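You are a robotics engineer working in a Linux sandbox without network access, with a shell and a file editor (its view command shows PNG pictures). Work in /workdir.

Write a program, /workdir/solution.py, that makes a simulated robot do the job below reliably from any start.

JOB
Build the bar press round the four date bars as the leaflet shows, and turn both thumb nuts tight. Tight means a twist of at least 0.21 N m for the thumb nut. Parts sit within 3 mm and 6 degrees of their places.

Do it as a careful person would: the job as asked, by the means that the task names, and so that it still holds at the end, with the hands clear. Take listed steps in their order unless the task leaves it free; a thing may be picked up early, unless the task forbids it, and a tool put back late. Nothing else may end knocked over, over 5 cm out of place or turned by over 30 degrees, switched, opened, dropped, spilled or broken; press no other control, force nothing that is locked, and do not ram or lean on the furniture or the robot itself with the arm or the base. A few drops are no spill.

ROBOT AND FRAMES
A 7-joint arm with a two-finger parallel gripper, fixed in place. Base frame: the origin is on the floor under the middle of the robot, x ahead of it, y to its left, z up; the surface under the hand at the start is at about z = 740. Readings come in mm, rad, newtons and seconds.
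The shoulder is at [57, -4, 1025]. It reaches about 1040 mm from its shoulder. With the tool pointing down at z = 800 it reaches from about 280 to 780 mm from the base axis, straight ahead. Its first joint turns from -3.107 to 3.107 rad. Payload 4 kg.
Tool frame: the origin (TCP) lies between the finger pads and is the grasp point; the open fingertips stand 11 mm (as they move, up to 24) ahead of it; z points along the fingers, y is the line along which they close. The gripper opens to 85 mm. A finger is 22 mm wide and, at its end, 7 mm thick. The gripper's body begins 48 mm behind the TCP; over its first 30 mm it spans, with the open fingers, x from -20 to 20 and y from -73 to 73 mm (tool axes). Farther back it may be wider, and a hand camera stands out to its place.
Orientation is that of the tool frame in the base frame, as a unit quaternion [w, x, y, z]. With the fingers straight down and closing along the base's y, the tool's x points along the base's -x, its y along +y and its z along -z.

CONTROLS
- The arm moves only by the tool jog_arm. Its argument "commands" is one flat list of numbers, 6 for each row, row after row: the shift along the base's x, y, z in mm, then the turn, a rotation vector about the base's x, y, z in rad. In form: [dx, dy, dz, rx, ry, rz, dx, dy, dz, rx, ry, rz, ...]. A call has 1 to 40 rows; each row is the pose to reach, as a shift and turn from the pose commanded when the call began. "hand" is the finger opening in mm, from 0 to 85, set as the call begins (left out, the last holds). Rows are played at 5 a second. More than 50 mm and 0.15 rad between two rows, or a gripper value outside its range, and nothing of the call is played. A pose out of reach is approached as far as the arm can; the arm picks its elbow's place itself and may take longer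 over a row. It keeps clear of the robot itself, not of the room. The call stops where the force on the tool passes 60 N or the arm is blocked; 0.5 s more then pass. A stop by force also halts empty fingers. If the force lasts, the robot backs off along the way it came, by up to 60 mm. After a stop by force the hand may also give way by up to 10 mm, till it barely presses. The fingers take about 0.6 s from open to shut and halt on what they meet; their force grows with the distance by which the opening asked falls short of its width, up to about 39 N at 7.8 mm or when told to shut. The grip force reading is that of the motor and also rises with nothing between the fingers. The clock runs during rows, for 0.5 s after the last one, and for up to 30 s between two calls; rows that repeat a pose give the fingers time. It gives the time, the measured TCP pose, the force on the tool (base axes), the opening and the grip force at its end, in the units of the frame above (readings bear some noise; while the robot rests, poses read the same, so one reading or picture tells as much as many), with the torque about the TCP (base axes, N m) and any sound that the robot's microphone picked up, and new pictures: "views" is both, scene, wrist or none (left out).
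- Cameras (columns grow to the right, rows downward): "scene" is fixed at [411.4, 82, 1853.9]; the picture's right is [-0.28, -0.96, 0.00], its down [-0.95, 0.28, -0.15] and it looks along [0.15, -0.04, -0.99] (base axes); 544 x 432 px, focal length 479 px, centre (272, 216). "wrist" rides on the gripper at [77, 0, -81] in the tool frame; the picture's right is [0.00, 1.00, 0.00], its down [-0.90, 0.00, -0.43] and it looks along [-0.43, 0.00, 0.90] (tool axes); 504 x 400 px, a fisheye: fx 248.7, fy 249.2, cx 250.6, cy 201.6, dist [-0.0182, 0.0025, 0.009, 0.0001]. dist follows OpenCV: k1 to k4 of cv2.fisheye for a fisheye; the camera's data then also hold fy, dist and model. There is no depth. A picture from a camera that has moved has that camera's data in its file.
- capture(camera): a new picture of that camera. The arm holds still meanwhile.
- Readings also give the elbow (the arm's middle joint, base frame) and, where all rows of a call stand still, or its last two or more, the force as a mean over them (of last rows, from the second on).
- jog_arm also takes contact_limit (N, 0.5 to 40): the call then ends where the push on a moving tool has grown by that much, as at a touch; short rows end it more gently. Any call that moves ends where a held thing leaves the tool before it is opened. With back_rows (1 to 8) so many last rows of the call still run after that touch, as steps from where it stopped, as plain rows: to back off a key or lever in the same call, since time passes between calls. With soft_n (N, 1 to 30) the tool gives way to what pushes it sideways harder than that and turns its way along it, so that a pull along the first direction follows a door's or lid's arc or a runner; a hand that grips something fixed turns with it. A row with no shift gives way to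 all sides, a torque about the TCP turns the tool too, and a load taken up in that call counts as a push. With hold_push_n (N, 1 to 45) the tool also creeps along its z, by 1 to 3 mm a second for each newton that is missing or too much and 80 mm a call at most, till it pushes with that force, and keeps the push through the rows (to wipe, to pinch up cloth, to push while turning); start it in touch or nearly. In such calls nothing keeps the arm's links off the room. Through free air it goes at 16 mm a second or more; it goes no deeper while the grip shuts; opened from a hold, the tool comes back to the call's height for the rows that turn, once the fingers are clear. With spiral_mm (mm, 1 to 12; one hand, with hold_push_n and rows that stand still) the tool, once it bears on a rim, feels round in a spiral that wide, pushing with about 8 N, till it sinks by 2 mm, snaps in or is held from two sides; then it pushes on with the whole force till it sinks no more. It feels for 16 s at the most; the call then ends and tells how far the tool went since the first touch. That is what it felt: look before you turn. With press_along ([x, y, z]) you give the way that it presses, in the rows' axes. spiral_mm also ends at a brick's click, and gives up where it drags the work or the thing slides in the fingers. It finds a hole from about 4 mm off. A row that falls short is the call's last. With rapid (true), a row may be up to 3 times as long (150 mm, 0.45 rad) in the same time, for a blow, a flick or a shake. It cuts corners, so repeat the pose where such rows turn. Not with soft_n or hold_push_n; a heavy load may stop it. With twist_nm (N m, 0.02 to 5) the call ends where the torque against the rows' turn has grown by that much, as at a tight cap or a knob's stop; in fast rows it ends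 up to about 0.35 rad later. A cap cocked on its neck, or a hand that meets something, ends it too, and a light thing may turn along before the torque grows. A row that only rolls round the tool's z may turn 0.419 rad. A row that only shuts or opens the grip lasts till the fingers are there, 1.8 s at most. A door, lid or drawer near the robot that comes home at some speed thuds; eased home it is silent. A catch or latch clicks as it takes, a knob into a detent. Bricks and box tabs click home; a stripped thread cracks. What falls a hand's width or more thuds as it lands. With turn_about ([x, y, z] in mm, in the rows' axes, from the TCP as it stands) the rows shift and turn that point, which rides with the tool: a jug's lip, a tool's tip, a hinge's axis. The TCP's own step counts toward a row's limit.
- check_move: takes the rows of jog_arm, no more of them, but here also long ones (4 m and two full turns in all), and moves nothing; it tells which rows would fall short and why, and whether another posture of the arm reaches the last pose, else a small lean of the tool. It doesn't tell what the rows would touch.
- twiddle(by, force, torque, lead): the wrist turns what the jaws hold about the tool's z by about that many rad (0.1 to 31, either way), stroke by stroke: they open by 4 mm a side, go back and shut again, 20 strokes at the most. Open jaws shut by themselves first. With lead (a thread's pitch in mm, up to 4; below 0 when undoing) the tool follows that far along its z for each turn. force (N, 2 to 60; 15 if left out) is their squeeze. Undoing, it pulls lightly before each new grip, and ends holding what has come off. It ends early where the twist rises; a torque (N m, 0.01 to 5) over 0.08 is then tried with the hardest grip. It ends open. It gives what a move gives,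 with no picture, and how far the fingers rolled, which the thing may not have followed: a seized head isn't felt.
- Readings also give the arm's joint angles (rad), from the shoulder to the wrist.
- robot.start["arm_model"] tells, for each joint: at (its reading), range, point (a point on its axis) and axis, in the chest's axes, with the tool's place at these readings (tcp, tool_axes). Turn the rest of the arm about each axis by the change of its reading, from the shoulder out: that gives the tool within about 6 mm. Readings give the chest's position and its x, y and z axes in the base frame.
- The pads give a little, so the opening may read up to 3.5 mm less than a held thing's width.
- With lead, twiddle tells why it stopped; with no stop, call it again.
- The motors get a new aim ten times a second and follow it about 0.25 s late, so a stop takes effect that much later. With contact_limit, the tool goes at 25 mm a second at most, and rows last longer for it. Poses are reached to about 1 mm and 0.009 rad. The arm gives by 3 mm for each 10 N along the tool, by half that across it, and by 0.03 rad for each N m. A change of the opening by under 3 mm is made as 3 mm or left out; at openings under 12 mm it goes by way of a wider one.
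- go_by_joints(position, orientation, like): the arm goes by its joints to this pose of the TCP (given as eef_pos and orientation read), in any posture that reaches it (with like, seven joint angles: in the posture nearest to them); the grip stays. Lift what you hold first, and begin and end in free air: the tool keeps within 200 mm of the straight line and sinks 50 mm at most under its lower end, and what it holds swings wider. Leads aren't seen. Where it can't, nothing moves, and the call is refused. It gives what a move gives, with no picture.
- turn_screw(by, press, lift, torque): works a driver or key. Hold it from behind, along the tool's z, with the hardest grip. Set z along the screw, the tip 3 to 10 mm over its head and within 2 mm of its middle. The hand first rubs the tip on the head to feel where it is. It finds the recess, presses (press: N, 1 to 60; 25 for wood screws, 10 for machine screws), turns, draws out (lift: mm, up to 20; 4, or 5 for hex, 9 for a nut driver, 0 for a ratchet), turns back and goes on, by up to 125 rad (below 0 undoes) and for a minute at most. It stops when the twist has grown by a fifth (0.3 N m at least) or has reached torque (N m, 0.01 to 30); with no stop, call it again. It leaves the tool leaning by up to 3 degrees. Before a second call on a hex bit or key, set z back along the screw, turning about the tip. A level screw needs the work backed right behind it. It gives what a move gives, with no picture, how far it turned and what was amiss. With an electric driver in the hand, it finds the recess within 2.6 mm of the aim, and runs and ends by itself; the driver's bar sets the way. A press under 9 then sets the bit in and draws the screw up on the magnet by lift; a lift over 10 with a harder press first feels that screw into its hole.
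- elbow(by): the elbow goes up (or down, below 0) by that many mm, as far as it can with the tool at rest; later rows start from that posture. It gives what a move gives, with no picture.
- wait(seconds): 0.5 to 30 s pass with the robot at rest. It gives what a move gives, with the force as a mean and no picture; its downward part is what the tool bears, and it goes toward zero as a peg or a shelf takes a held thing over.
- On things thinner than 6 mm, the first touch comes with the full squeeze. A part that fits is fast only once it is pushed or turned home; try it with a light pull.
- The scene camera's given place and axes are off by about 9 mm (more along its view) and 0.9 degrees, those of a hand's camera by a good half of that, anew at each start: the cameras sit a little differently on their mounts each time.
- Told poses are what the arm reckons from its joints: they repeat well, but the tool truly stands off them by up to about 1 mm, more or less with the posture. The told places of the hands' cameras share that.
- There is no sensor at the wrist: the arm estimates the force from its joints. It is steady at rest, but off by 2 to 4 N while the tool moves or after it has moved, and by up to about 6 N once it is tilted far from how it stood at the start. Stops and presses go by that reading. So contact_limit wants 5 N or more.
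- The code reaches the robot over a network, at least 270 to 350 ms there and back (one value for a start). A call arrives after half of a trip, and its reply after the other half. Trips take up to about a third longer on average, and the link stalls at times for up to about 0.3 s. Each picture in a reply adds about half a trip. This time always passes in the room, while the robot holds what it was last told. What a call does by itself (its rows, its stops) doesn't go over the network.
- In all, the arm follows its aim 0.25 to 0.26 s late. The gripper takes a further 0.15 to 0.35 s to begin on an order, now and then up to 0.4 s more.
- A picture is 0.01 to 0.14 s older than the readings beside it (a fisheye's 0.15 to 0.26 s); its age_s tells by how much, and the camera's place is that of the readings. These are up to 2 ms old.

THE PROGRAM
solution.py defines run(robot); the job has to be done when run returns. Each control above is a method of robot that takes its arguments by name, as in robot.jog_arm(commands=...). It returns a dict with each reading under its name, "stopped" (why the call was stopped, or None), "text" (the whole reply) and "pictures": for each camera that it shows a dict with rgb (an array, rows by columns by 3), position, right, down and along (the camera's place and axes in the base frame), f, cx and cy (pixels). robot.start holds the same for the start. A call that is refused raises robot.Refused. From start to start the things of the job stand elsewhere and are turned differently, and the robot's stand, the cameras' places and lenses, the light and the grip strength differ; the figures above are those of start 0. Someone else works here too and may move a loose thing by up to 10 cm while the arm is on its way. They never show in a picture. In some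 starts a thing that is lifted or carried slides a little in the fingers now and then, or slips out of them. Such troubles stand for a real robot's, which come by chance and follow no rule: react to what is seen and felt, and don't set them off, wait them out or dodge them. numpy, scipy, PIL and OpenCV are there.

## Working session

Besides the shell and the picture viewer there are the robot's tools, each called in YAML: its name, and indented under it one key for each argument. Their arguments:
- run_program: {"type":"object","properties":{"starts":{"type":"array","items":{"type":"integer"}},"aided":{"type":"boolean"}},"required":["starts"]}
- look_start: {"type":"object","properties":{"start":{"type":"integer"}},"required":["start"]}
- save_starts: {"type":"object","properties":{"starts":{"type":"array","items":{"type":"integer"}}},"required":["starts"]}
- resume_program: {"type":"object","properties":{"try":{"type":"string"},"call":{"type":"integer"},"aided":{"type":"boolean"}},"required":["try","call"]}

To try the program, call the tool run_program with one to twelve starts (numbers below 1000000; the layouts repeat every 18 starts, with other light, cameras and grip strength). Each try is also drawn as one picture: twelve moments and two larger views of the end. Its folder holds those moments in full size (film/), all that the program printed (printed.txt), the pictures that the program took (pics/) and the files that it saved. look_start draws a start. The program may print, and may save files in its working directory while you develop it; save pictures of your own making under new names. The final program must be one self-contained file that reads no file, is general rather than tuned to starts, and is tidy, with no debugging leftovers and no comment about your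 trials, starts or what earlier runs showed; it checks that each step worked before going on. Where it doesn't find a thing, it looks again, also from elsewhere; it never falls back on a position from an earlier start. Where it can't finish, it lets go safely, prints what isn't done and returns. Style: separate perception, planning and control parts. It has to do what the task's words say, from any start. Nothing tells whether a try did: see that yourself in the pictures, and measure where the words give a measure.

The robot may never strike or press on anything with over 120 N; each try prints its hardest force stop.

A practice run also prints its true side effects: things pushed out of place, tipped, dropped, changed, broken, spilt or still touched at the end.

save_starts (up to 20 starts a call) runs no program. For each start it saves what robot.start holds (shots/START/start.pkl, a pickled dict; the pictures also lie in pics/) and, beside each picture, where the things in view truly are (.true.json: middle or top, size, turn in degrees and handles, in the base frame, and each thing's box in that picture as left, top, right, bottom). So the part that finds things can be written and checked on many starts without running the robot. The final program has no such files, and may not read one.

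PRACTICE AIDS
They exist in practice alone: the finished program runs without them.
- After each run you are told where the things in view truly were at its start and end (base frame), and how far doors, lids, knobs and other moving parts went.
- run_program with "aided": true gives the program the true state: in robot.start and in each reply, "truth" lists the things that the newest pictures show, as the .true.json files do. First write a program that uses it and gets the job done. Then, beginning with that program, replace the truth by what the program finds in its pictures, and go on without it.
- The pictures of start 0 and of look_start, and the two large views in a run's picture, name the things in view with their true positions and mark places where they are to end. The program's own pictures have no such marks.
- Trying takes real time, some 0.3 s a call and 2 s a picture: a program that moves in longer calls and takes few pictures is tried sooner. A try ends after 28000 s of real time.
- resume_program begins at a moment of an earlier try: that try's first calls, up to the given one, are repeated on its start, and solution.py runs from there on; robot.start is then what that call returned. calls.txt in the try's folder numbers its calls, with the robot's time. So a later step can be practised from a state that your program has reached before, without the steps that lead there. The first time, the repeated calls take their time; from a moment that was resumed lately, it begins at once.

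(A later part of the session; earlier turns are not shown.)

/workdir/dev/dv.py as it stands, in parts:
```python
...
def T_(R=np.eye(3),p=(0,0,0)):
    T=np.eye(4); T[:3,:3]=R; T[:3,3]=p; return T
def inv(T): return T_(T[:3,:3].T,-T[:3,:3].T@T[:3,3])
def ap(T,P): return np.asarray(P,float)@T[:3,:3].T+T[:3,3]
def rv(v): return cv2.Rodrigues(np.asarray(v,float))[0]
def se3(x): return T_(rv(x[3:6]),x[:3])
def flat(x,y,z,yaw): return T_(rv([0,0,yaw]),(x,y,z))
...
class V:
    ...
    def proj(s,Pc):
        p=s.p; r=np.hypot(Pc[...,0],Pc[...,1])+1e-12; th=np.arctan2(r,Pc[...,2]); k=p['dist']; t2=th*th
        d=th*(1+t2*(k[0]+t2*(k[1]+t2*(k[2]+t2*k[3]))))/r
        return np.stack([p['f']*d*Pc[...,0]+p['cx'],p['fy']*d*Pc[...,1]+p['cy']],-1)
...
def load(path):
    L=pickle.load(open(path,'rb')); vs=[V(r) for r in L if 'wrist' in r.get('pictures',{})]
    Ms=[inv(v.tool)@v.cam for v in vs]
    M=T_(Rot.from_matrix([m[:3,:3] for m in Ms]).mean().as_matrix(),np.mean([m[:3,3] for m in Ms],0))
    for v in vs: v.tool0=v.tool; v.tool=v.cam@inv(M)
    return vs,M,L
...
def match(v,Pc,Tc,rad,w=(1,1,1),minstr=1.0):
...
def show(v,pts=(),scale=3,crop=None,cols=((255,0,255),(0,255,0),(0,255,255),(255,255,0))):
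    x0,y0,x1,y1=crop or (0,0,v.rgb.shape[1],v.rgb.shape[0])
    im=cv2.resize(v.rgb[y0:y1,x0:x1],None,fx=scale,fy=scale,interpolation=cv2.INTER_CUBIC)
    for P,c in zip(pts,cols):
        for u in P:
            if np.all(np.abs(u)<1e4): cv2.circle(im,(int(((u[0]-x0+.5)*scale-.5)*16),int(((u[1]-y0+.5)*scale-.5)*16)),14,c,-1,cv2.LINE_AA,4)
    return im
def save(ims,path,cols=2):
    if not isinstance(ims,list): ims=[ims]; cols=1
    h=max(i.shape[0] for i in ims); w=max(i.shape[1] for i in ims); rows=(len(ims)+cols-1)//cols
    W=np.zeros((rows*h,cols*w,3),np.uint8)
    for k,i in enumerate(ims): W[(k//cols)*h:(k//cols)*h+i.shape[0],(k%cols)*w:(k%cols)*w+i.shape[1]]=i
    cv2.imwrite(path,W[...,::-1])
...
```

View /workdir/tmp/a.png

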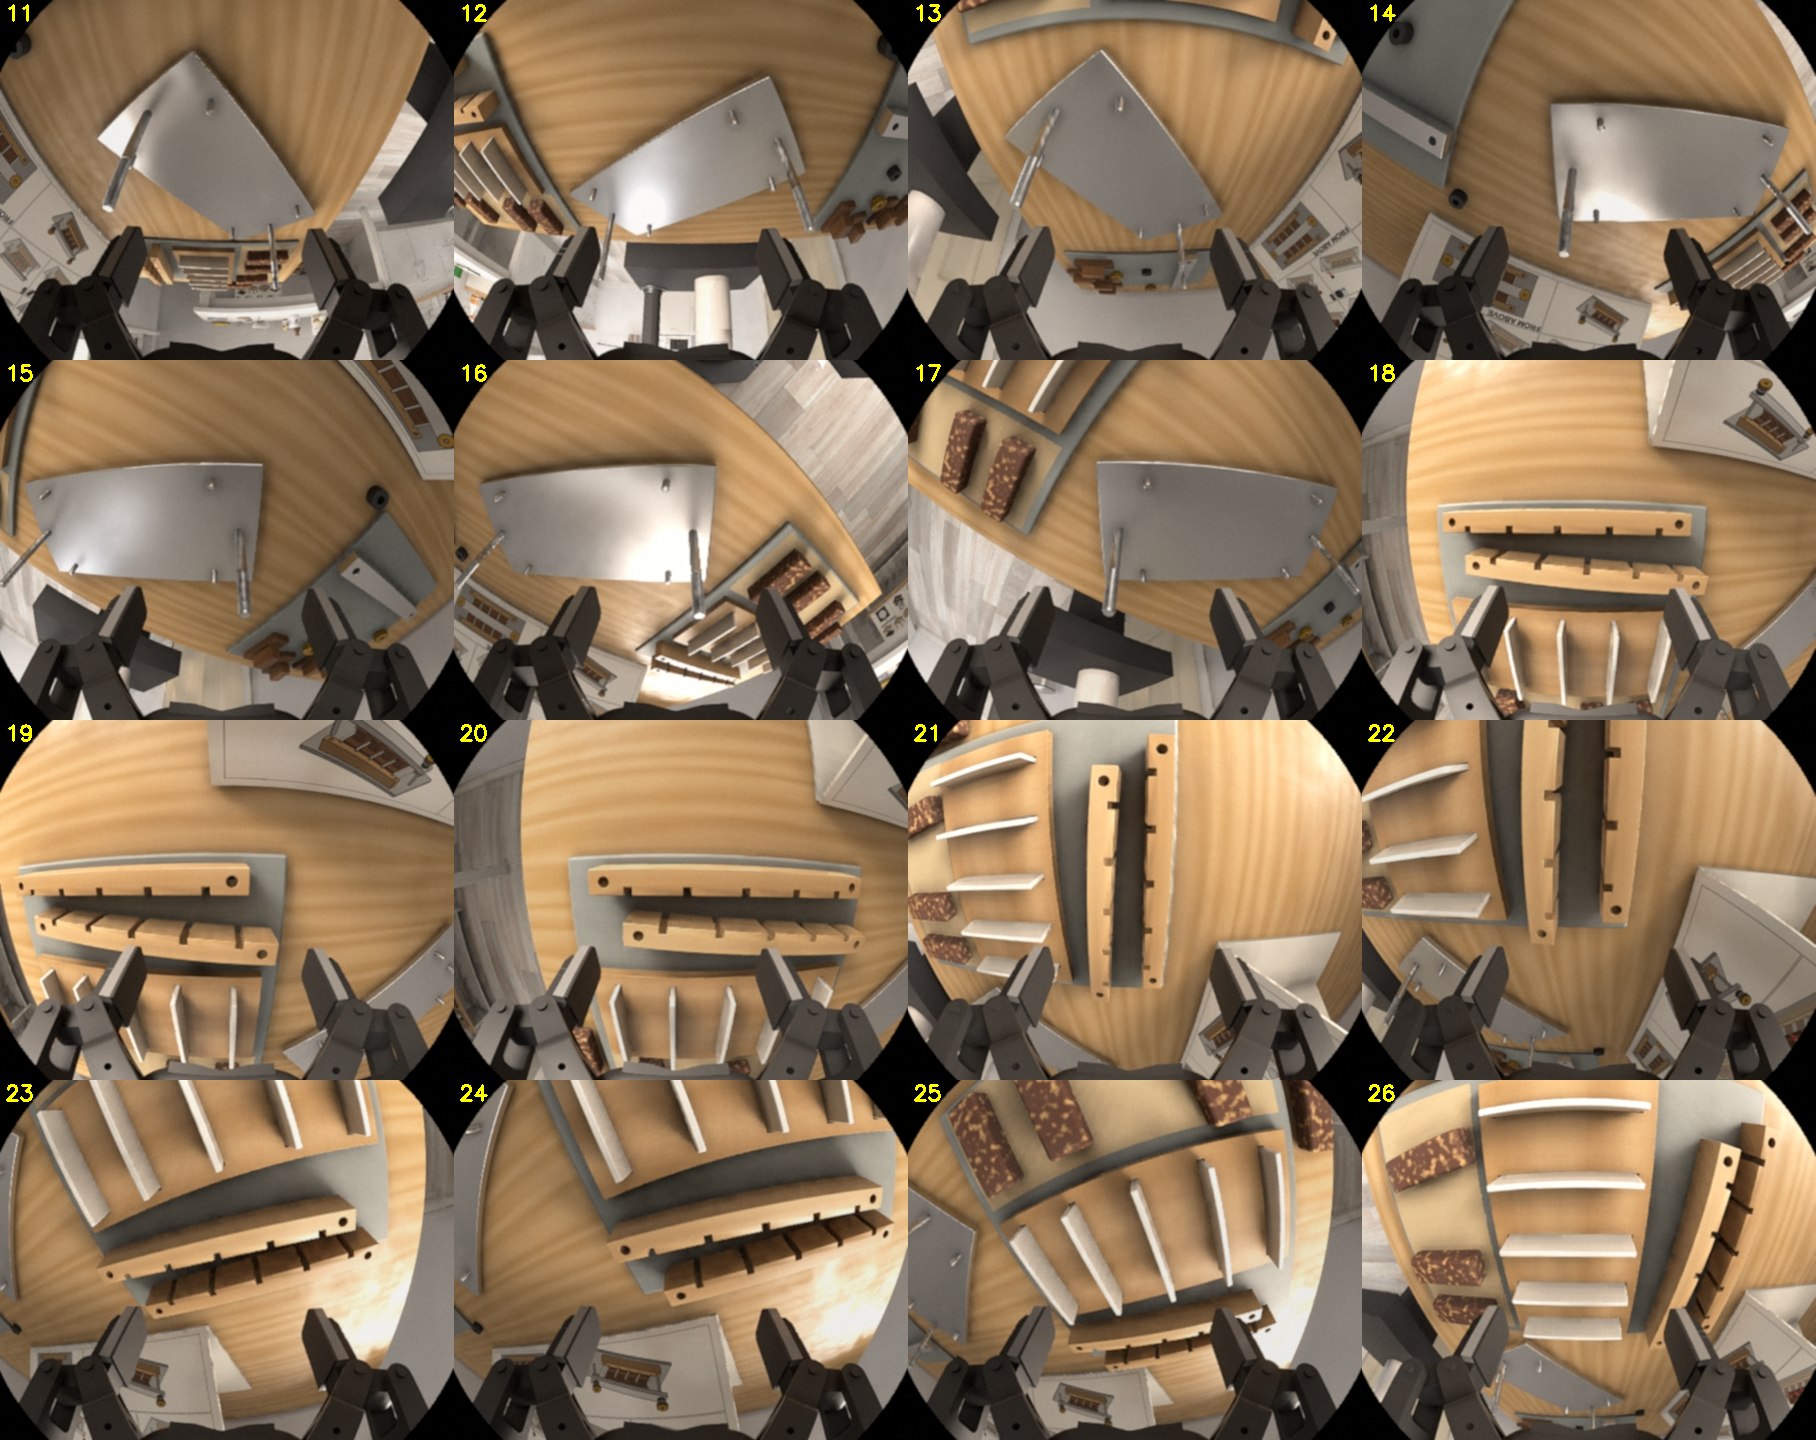

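View /workdir/tmp/b.png

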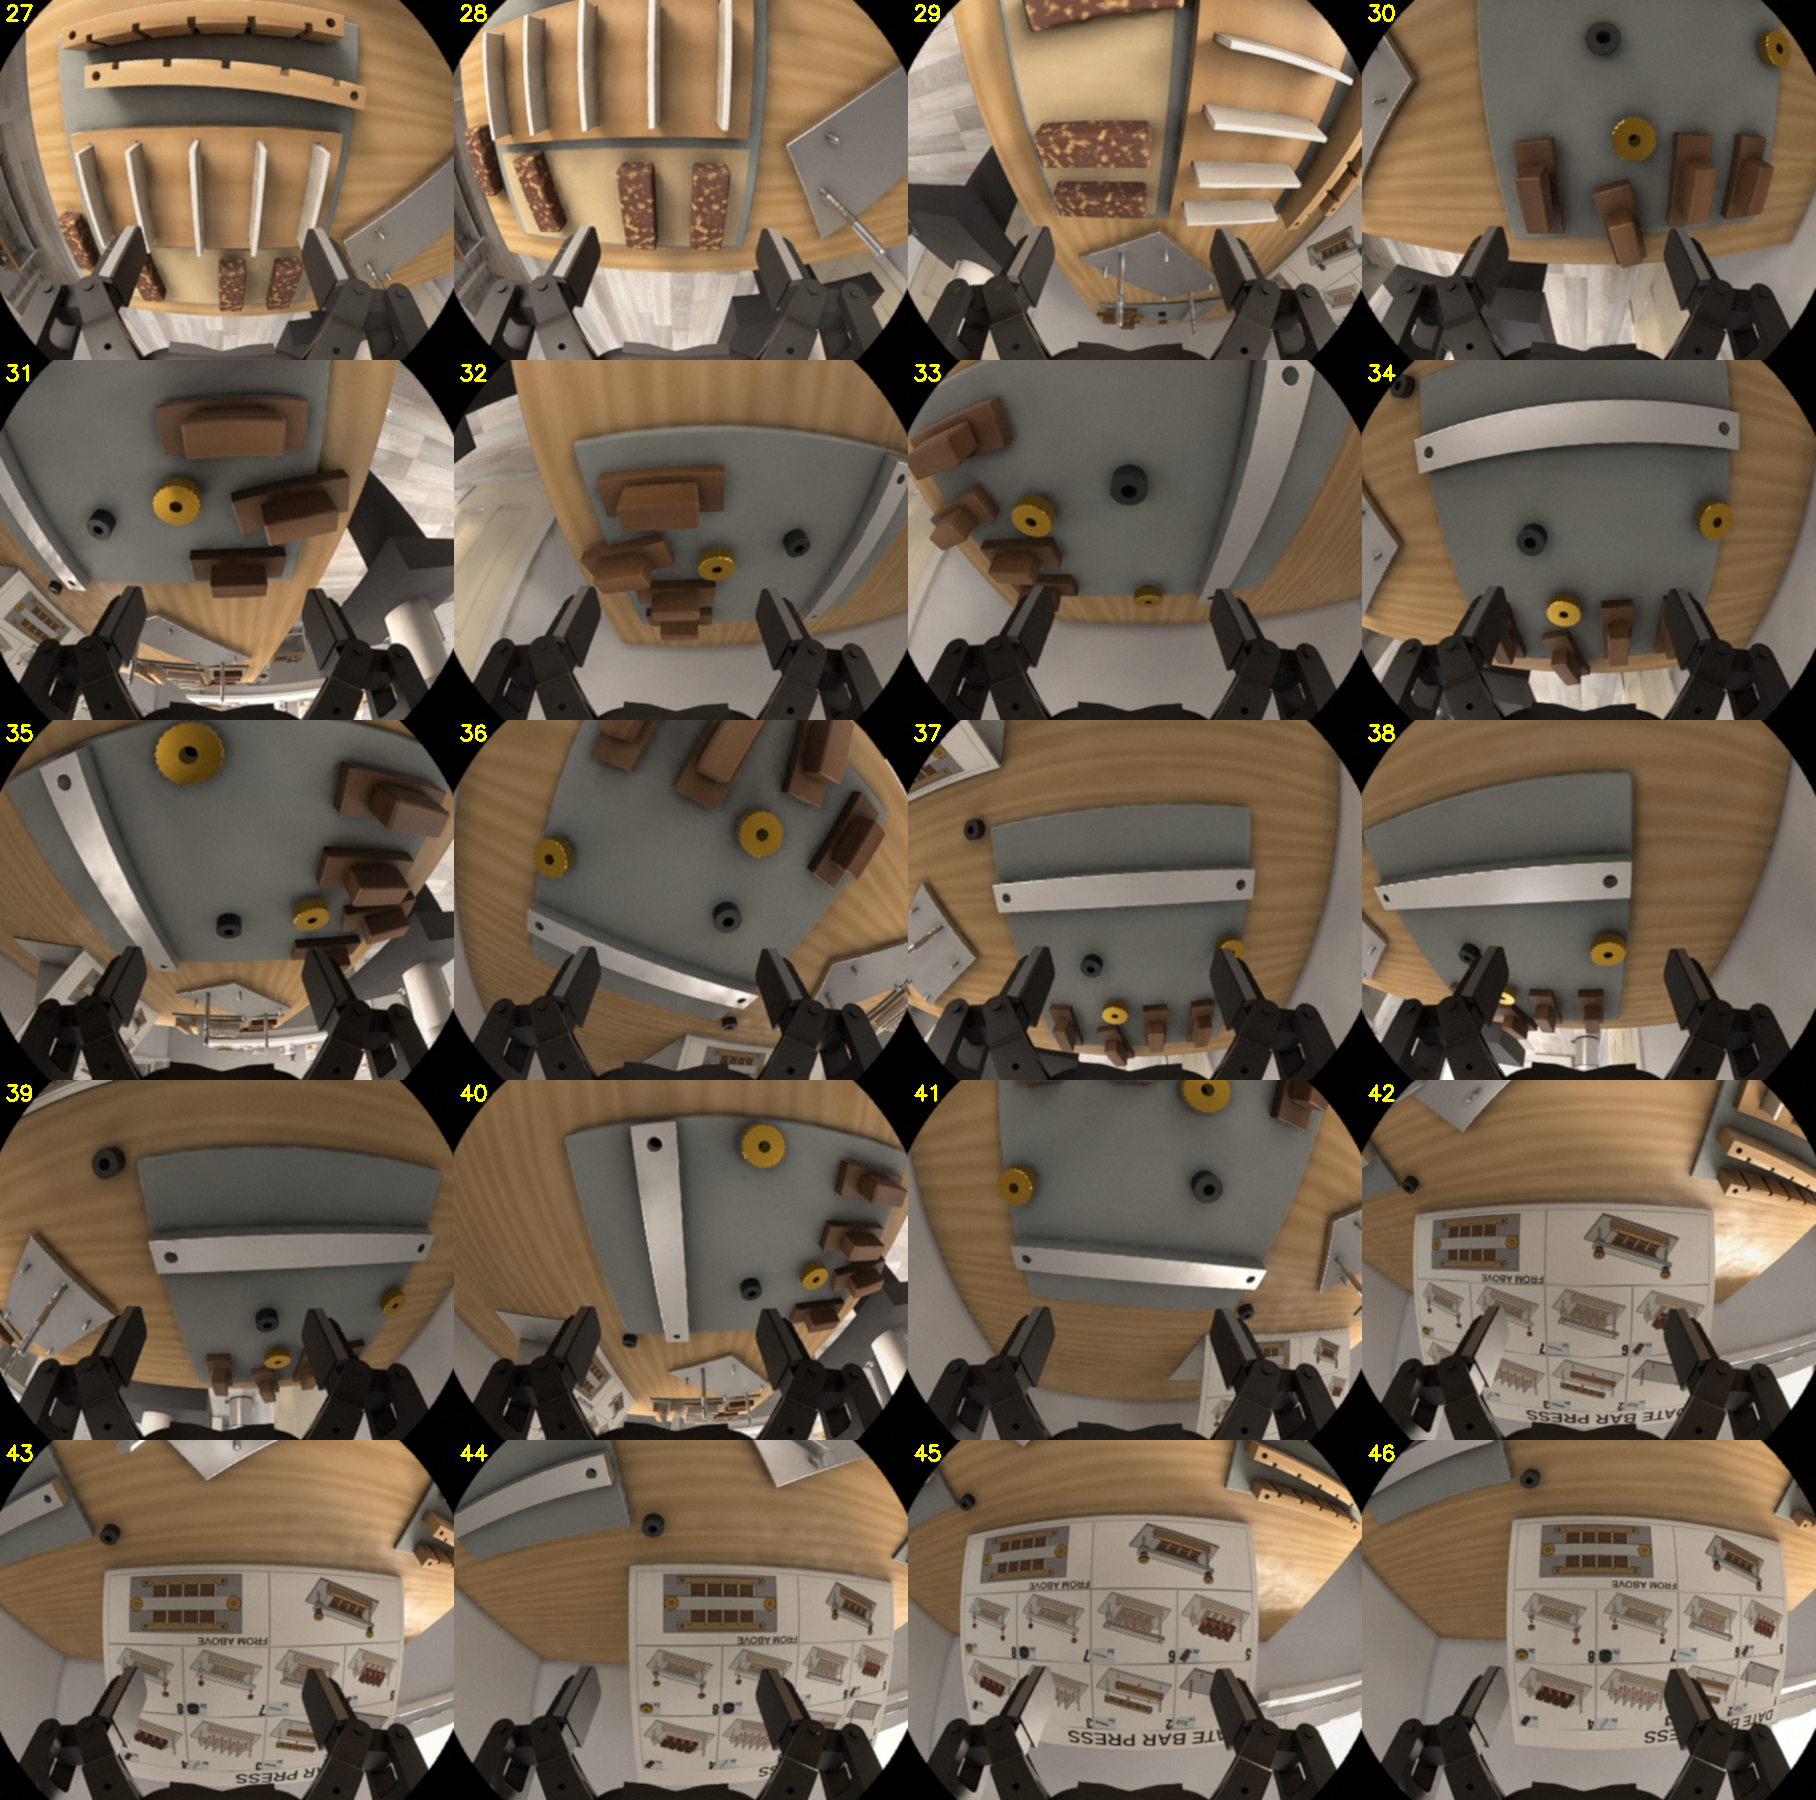

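```bash
cd /workdir/dev; cat >> dv.py <<'EOF'
def ortho(v,M,F,xr,yr,res=.2,grid=10):
    """picture of the plane z=0 of frame F"""
    xs=np.arange(xr[0],xr[1],res); ys=np.arange(yr[1],yr[0],-res); X,Y=np.meshgrid(xs,ys)
    uv=v.proj(ap(inv(v.tool@M)@F,np.stack([X,Y,0*X],-1))).astype(np.float32)
    im=cv2.remap(v.rgb,uv[...,0],uv[...,1],cv2.INTER_CUBIC)
    if grid:
        for x in range(int(np.ceil(xr[0]/grid))*grid,int(xr[1]),grid):
            for y in range(int(np.ceil(yr[0]/grid))*grid,int(yr[1]),grid):
                cv2.circle(im,(int(round((x-xr[0])/res)),int(round((yr[1]-y)/res))),2 if x and y else 3,(0,0,255) if x%50 and y%50 else (255,0,255),-1)
    return im
EOF
cat > c6.py <<'EOF'
from dv import *
vs,M,L=load('../runs/005_start3/log.pkl')
for v in vs: v.tool=v.tool0
M2,B=pickle.load(open('cal3.pkl','rb'))
ims=[ortho(vs[18],M2,flat(638,370,776,np.pi/2),(-130,130),(-20,20),.15),
ortho(vs[4],M2,B,(-130,130),(-70,70),.15),
ortho(vs[34],M2,flat(578,-262,758,np.radians(94)),(-130,130),(-25,25),.15)]
cv2.imwrite('../tmp/a.png',np.vstack(ims)[...,::-1])
ims=[ortho(vs[30],M2,flat(394,-164,760,np.radians(4)),(-50,50),(-30,30),.15),ortho(vs[30],M2,flat(394,-164,782,np.radians(4)),(-50,50),(-30,30),.15),
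ortho(vs[30],M2,flat(425,-240,760,0),(-50,50),(-30,30),.15),ortho(vs[30],M2,flat(485,-220,760,0),(-50,50),(-30,30),.15),
cv2.resize(vs[31].rgb[20:170,150:400],None,fx=2.66,fy=2.66,interpolation=cv2.INTER_CUBIC),cv2.resize(vs[32].rgb[170:260,220:370],None,fx=4.4,fy=4.4,interpolation=cv2.INTER_CUBIC),
cv2.resize(vs[14].rgb[110:290,170:300].transpose(1,0,2).copy(),None,fx=3.6,fy=3,interpolation=cv2.INTER_CUBIC),cv2.resize(vs[11].rgb[90:250,90:260],None,fx=2.5,fy=2.5,interpolation=cv2.INTER_CUBIC)]
save(ims,'../tmp/b.png',2)
EOF
python3 c6.py
```

```text
(no output)
```

View /workdir/tmp/a.png

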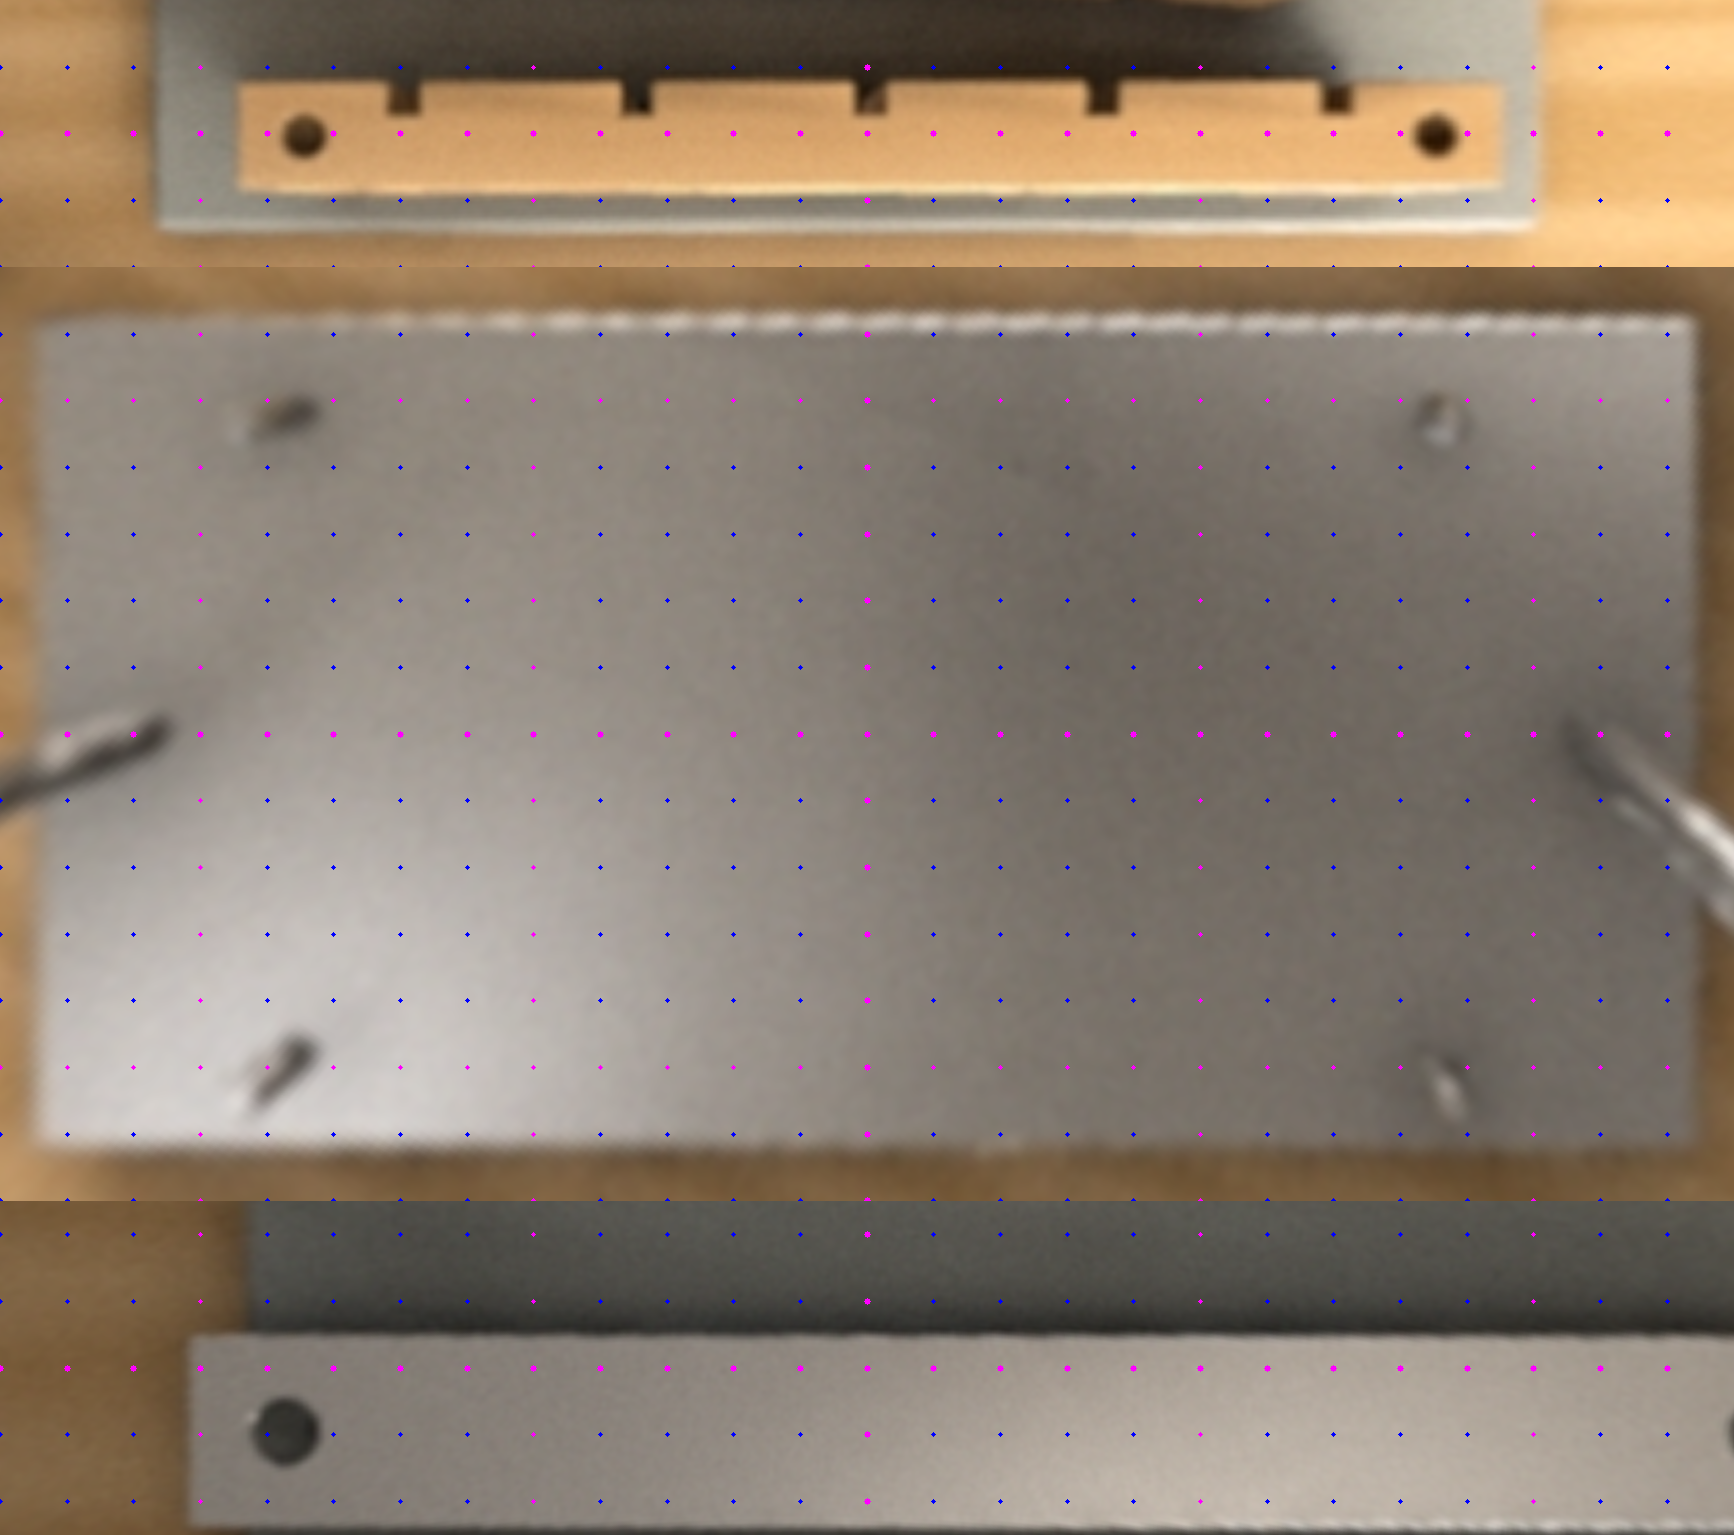

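View /workdir/tmp/b.png

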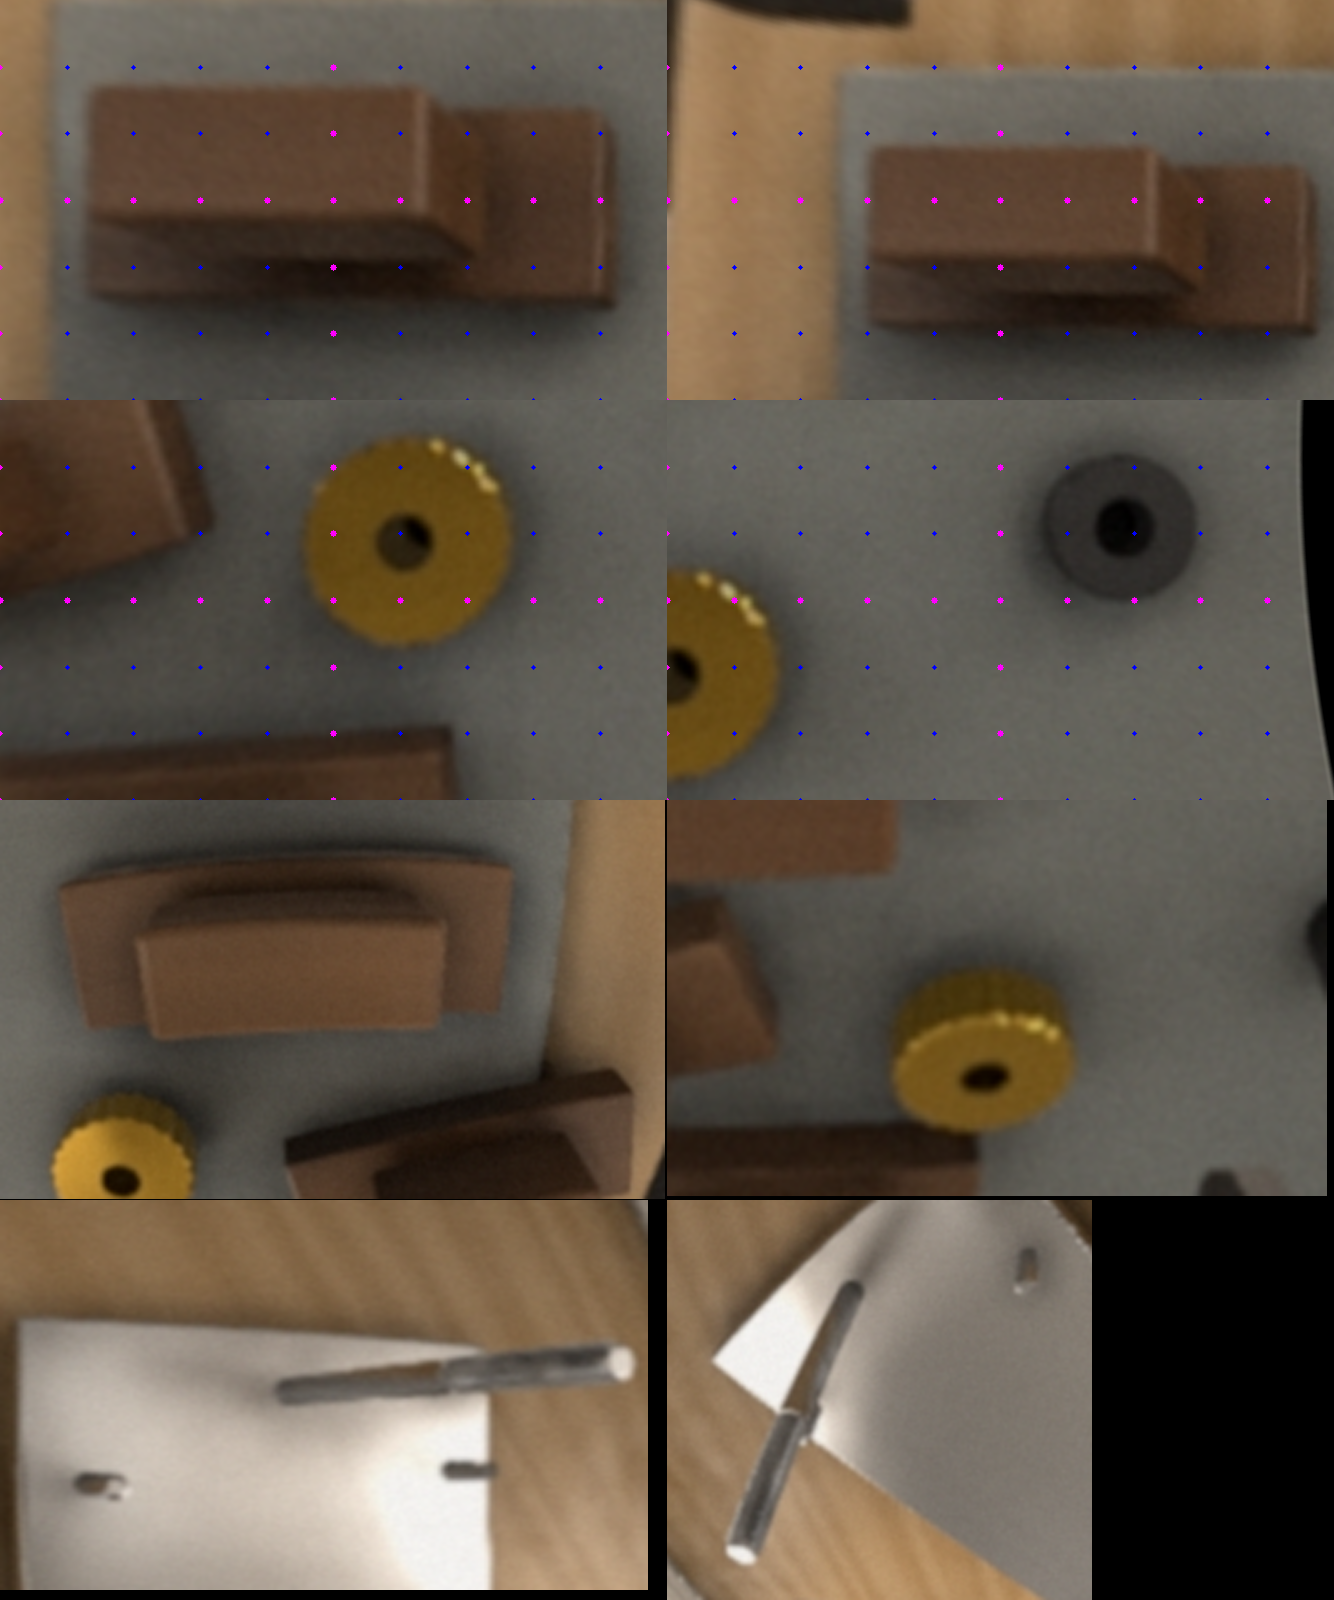

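```bash
cd /workdir/dev; cat > dims.py <<'EOF'
from dv import *
import sys
np.set_printoptions(suppress=True,linewidth=200)
E=np.eye(3)
def lin(v,gam=2.2):
    v.lin=cv2.GaussianBlur((v.rgb.astype(np.float32)/255)**gam,(0,0),.5)
def match2(v,Pc,Tc,rad):
    uv=v.proj(Pc); t=v.proj(Pc+Tc*.2)-uv; t/=np.linalg.norm(t,axis=1,keepdims=True)+1e-12; n=np.stack([-t[:,1],t[:,0]],1)
    m,n,ok,c=match(v,Pc,Tc,rad,w=(1,1.5,1.5))
    s=np.arange(-2,2.01,.25); prof=0
    for o in (-1,0,1):
        q=(m[:,None]+s[None,:,None]*n[:,None]+o*t[:,None]).astype(np.float32)
        prof=prof+cv2.remap(v.lin,q[...,0],q[...,1],cv2.INTER_LINEAR)/3
    g=np.linalg.norm(prof[:,4:]-prof[:,:-4],axis=2); s=s[2:-2]; i=np.clip(g.argmax(1),1,len(s)-2); a=np.arange(len(i))
    l,cc,r=g[a,i-1],g[a,i],g[a,i+1]; off=s[i]+np.clip(.125*(l-r)/np.minimum(l-2*cc+r,-1e-9),-.25,.25)
    return m+off[:,None]*n,n,ok&(abs(off)<1.2),c
class S:
    def __init__(s): s.P=[];s.D=[];s.N1=[];s.N2=[];s.sm=[];s.boxes=[]
    def line(s,a,b,n1,n2,n,sm=False):
        a=np.array(a,float);b=np.array(b,float); t=(np.arange(n)+.5)/n*.9+.05
        s.P+=list(a+t[:,None]*(b-a)); s.D+=[(b-a)/np.linalg.norm(b-a)]*n; s.N1+=[n1]*n; s.N2+=[n2]*n; s.sm+=[sm]*n
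    def box(s,lo,hi,ns,bottom=True,vert=True):
        s.boxes.append((np.array(lo,float),np.array(hi,float)))
        for ax in range(3):
            o=[a for a in range(3) if a!=ax]
            if ax==2 and not vert: continue
            for i in (0,1):
                for j in (0,1):
                    if ax<2 and j==0 and not bottom: continue
                    a=np.array(lo,float); a[o[0]]=(lo,hi)[i][o[0]]; a[o[1]]=(lo,hi)[j][o[1]]; b=a.copy(); b[ax]=hi[ax]
                    s.line(a,b,E[o[0]]*(2*i-1),E[o[1]]*(2*j-1),ns[ax])
    def ring(s,c,r,n,up=1,hole=False):
        for t in np.arange(n)*2*np.pi/n:
            e=np.array([np.cos(t),np.sin(t),0]); s.P.append(np.array(c)+r*e); s.D.append(np.array([-e[1],e[0],0])); s.N1.append(E[2]*up); s.N2.append(E[2]*up if hole else e); s.sm.append(False)
    def side(s,c,r,z0,z1,k=4,n=48):
        for t in np.arange(n)*2*np.pi/n:
            e=lambda t:np.array([np.cos(t),np.sin(t),0]); a=np.array([c[0],c[1],0])+r*e(t)
            s.line(a+[0,0,z0],a+[0,0,z1],e(t-np.pi/n),e(t+np.pi/n),k,True)
    def done(s):
        for k in ('P','D','N1','N2','sm'): setattr(s,k,np.array(getattr(s,k)))
        return s
    def vis(s,C):
        d=C-s.P; f1=(d*s.N1).sum(1)>0; f2=(d*s.N2).sum(1)>0; ok=np.where(s.sm,f1^f2,f1|f2)
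        for lo,hi in s.boxes:
            t0=(lo+.3-s.P)/d; t1=(hi-.3-s.P)/d; ok&=~((np.maximum(np.minimum(t0,t1).max(1),0)<np.maximum(t0,t1).min(1)))
        return ok
def fit(vs,M,T0,make,d0,name,rads=(8,5,3,2,2),flatfix=True,pic=None,ymax=225):
    keys=list(d0); x=np.r_[np.zeros(6),[d0[k] for k in keys],np.zeros(3*len(vs))]; x0=x.copy(); nd=len(keys)
    mk=lambda x:make(**dict(zip(keys,x[6:6+nd])))
    def tc(x,i): return T_(rv(x[6+nd+3*i:9+nd+3*i]))@inv(vs[i].tool@M)@T0@se3(x[:6])
    cache={}
    for rad in rads:
        sh=mk(x); ms=[]
        for i,v in enumerate(vs):
            T=tc(x,i); k=np.nonzero(sh.vis(inv(T)[:3,3]))[0]; m,n,ok,c=match2(v,ap(T,sh.P[k]),sh.D[k]@T[:3,:3].T,rad)
            ok&=(m[:,1]<ymax)|((abs(m[:,0]-251)<65)&(m[:,1]<320)); ms.append((k[ok],m[ok],n[ok]))
        def res(x):
            key=tuple(x[6:6+nd])
            if key not in cache: cache[key]=mk(x).P
            P=cache[key]
            return np.concatenate([((vs[i].proj(ap(tc(x,i),P[k]))-m)*n).sum(1) for i,(k,m,n) in enumerate(ms)]+[x[6+nd:]/.002,(x[6:6+nd]-x0[6:6+nd])/(3 if rad<6 else .1),x[2:5]/([.01,1e-5,1e-5] if flatfix else [5,.1,.1])])
        x=least_squares(res,x,loss='cauchy',f_scale=max(.4,rad/4),x_scale=np.r_[1,1,1,.01,.01,.01,np.ones(nd),np.ones(3*len(vs))*.002],max_nfev=15).x
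    T=T0@se3(x[:6]); print(name,T[:3,3].round(2),np.degrees(Rot.from_matrix(T[:3,:3]).as_euler('zyx')).round(2),dict(zip(keys,x[6:6+nd].round(2).tolist())),'med',np.median(abs(res(x))).round(2))
    if pic is not None:
        sh=mk(x)
        for i in range(min(3,len(vs))):
            T=tc(x,i); uv=vs[i].proj(ap(T,sh.P[sh.vis(inv(T)[:3,3])])); c=np.clip(uv.mean(0).astype(int),[60,45],[444,355]); pic.append(show(vs[i],[uv],4,(c[0]-60,c[1]-45,c[0]+60,c[1]+45)))
    return T0@se3(x[:6])
def wall(L,W,H,hx,hd,p,gw,gd):
    s=S(); s.boxes.append((np.array([-L/2,-W/2,0]),np.array([L/2,W/2-gd,H])))
    s.line((-L/2,-W/2,H),(L/2,-W/2,H),E[2],-E[1],40)
    xs=[-L/2]+[k*p+e*gw/2 for k in range(-2,3) for e in (-1,1)]+[L/2]
    for a,b in zip(xs[::2],xs[1::2]): s.line((a,W/2,H),(b,W/2,H),E[2],E[1],6)
    for a,b in zip(xs[1:-1:2],xs[2::2]):
        s.line((a+1,W/2-gd,H),(b-1,W/2-gd,H),E[2],E[2],2)
        for x in (a,b): s.line((x,W/2-gd+1,H),(x,W/2-1,H),E[2],E[2],2)
    for e in (-1,1): s.line((e*L/2,-W/2,H),(e*L/2,W/2,H),E[2],e*E[0],5); s.ring((e*hx,0,H),hd/2,12,hole=True)
    return s.done()
def beam(L,W,H,hx,hd):
    s=S(); s.box((-L/2,-W/2,0),(L/2,W/2,H),(40,8,3),bottom=False)
    for e in (-1,1): s.ring((e*hx,0,H),hd/2,16,hole=True)
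    return s.done()
def block(L,W,h,l,w,H):
    s=S(); s.box((-L/2,-W/2,0),(L/2,W/2,h),(20,8,2)); s.box((-l/2,-w/2,h),(l/2,w/2,H),(14,6,6),bottom=False); return s.done()
def disc(D,H,d):
    s=S(); s.ring((0,0,H),D/2,36); s.ring((0,0,0),D/2,36,-1); s.side((0,0),D/2,0,H,3); s.ring((0,0,H),d/2,16,hole=True); return s.done()
def box(L,W,H):
    s=S(); s.box((-L/2,-W/2,0),(L/2,W/2,H),(20,6,4),bottom=False); return s.done()
def base(L,W,H,px,py,pd,ph,sx,sd,sh,sd2):
    s=S(); s.box((-L/2,-W/2,0),(L/2,W/2,H),(40,20,1),bottom=False,vert=False)
    for e in (-1,1):
        s.side((e*sx,0),sd/2,H,H+50,10); s.side((e*sx,0),sd2/2,H+65,sh,8); s.ring((e*sx,0,sh),sd2/2,16)
        for f in (-1,1): s.side((e*px,f*py),pd/2,H,H+9,3); s.ring((e*px,f*py,H+ph),pd/2*.8,10)
    return s.done()
if __name__=='__main__':
    vs,M,L=load('../runs/005_start3/log.pkl')
    for v in vs: v.tool=v.tool0; lin(v)
    M2,B=pickle.load(open('cal3.pkl','rb')); pic=[]
    pk=lambda *i:[vs[k] for k in i]
    fit(pk(14,11,15,1,3,4,5,9,10,12,13,16,17),M2,B@T_(p=(0,0,-10.4)),base,dict(L=250,W=125,H=10,px=85,py=48,pd=6,ph=12,sx=110,sd=8,sh=102,sd2=8),'base',rads=(3,2,2))
    fit(pk(18,19,20,21,22,23,27),M2,flat(638,370,748,np.pi/2),wall,dict(L=190,W=16,H=28,hx=85,hd=6.6,p=35,gw=5,gd=5),'wall',rads=(4,3,2,2))
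    fit(pk(34,37,38,39,40,41),M2,flat(586,-240,748,np.radians(94)),beam,dict(L=246,W=28,H=12,hx=110,hd=10),'beam',rads=(10,8,5,3,2,2),pic=pic)
    fit(pk(30,31,32,36),M2,flat(394,-164,748,np.radians(4)),block,dict(L=78,W=29,h=10,l=44,w=16,H=34),'block',pic=pic,rads=(4,3,2,2))
    fit(pk(31,32,33,30,35,36),M2,flat(436,-231,748,0),disc,dict(D=30,H=12,d=8),'nut',pic=pic)
    fit(pk(31,32,33,30,34,35,36),M2,flat(503,-209,748,0),disc,dict(D=21,H=12,d=9),'spacer',pic=pic)
    save(pic,'../tmp/a.png',3)
EOF
time python3 dims.py
```

```text
base [471.1   87.93 740.08] [-54.41  -0.     0.  ] {'L': 249.15, 'W': 125.16, 'H': 10.04, 'px': 85.3, 'py': 47.25, 'pd': 4.57, 'ph': 13.6, 'sx': 108.43, 'sd': 7.67, 'sh': 101.53, 'sd2': 6.06} med 0.33
wall [638.08 370.65 748.  ] [90. -0.  0.] {'L': 189.35, 'W': 15.49, 'H': 27.98, 'hx': 84.95, 'hd': 6.76, 'p': 35.01, 'gw': 5.18, 'gd': 4.98} med 0.24
beam [ 585.49 -238.04  748.  ] [93.87 -0.   -0.  ] {'L': 243.96, 'W': 27.9, 'H': 13.65, 'hx': 108.07, 'hd': 10.02} med 0.17
block [ 395.52 -163.66  748.  ] [ 4.15  0.   -0.  ] {'L': 77.23, 'W': 28.2, 'h': 11.94, 'l': 43.17, 'w': 16.17, 'H': 33.84} med 0.28
nut [ 435.29 -229.46  748.  ] [-37.45  -0.     0.  ] {'D': 31.2, 'H': 10.74, 'd': 9.08} med 0.28
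spacer [ 503.3  -208.36  748.  ] [-3.93  0.   -0.  ] {'D': 22.0, 'H': 12.6, 'd': 9.32} med 0.21
real	0m12.433s
user	0m20.654s
sys	0m0.252s
```

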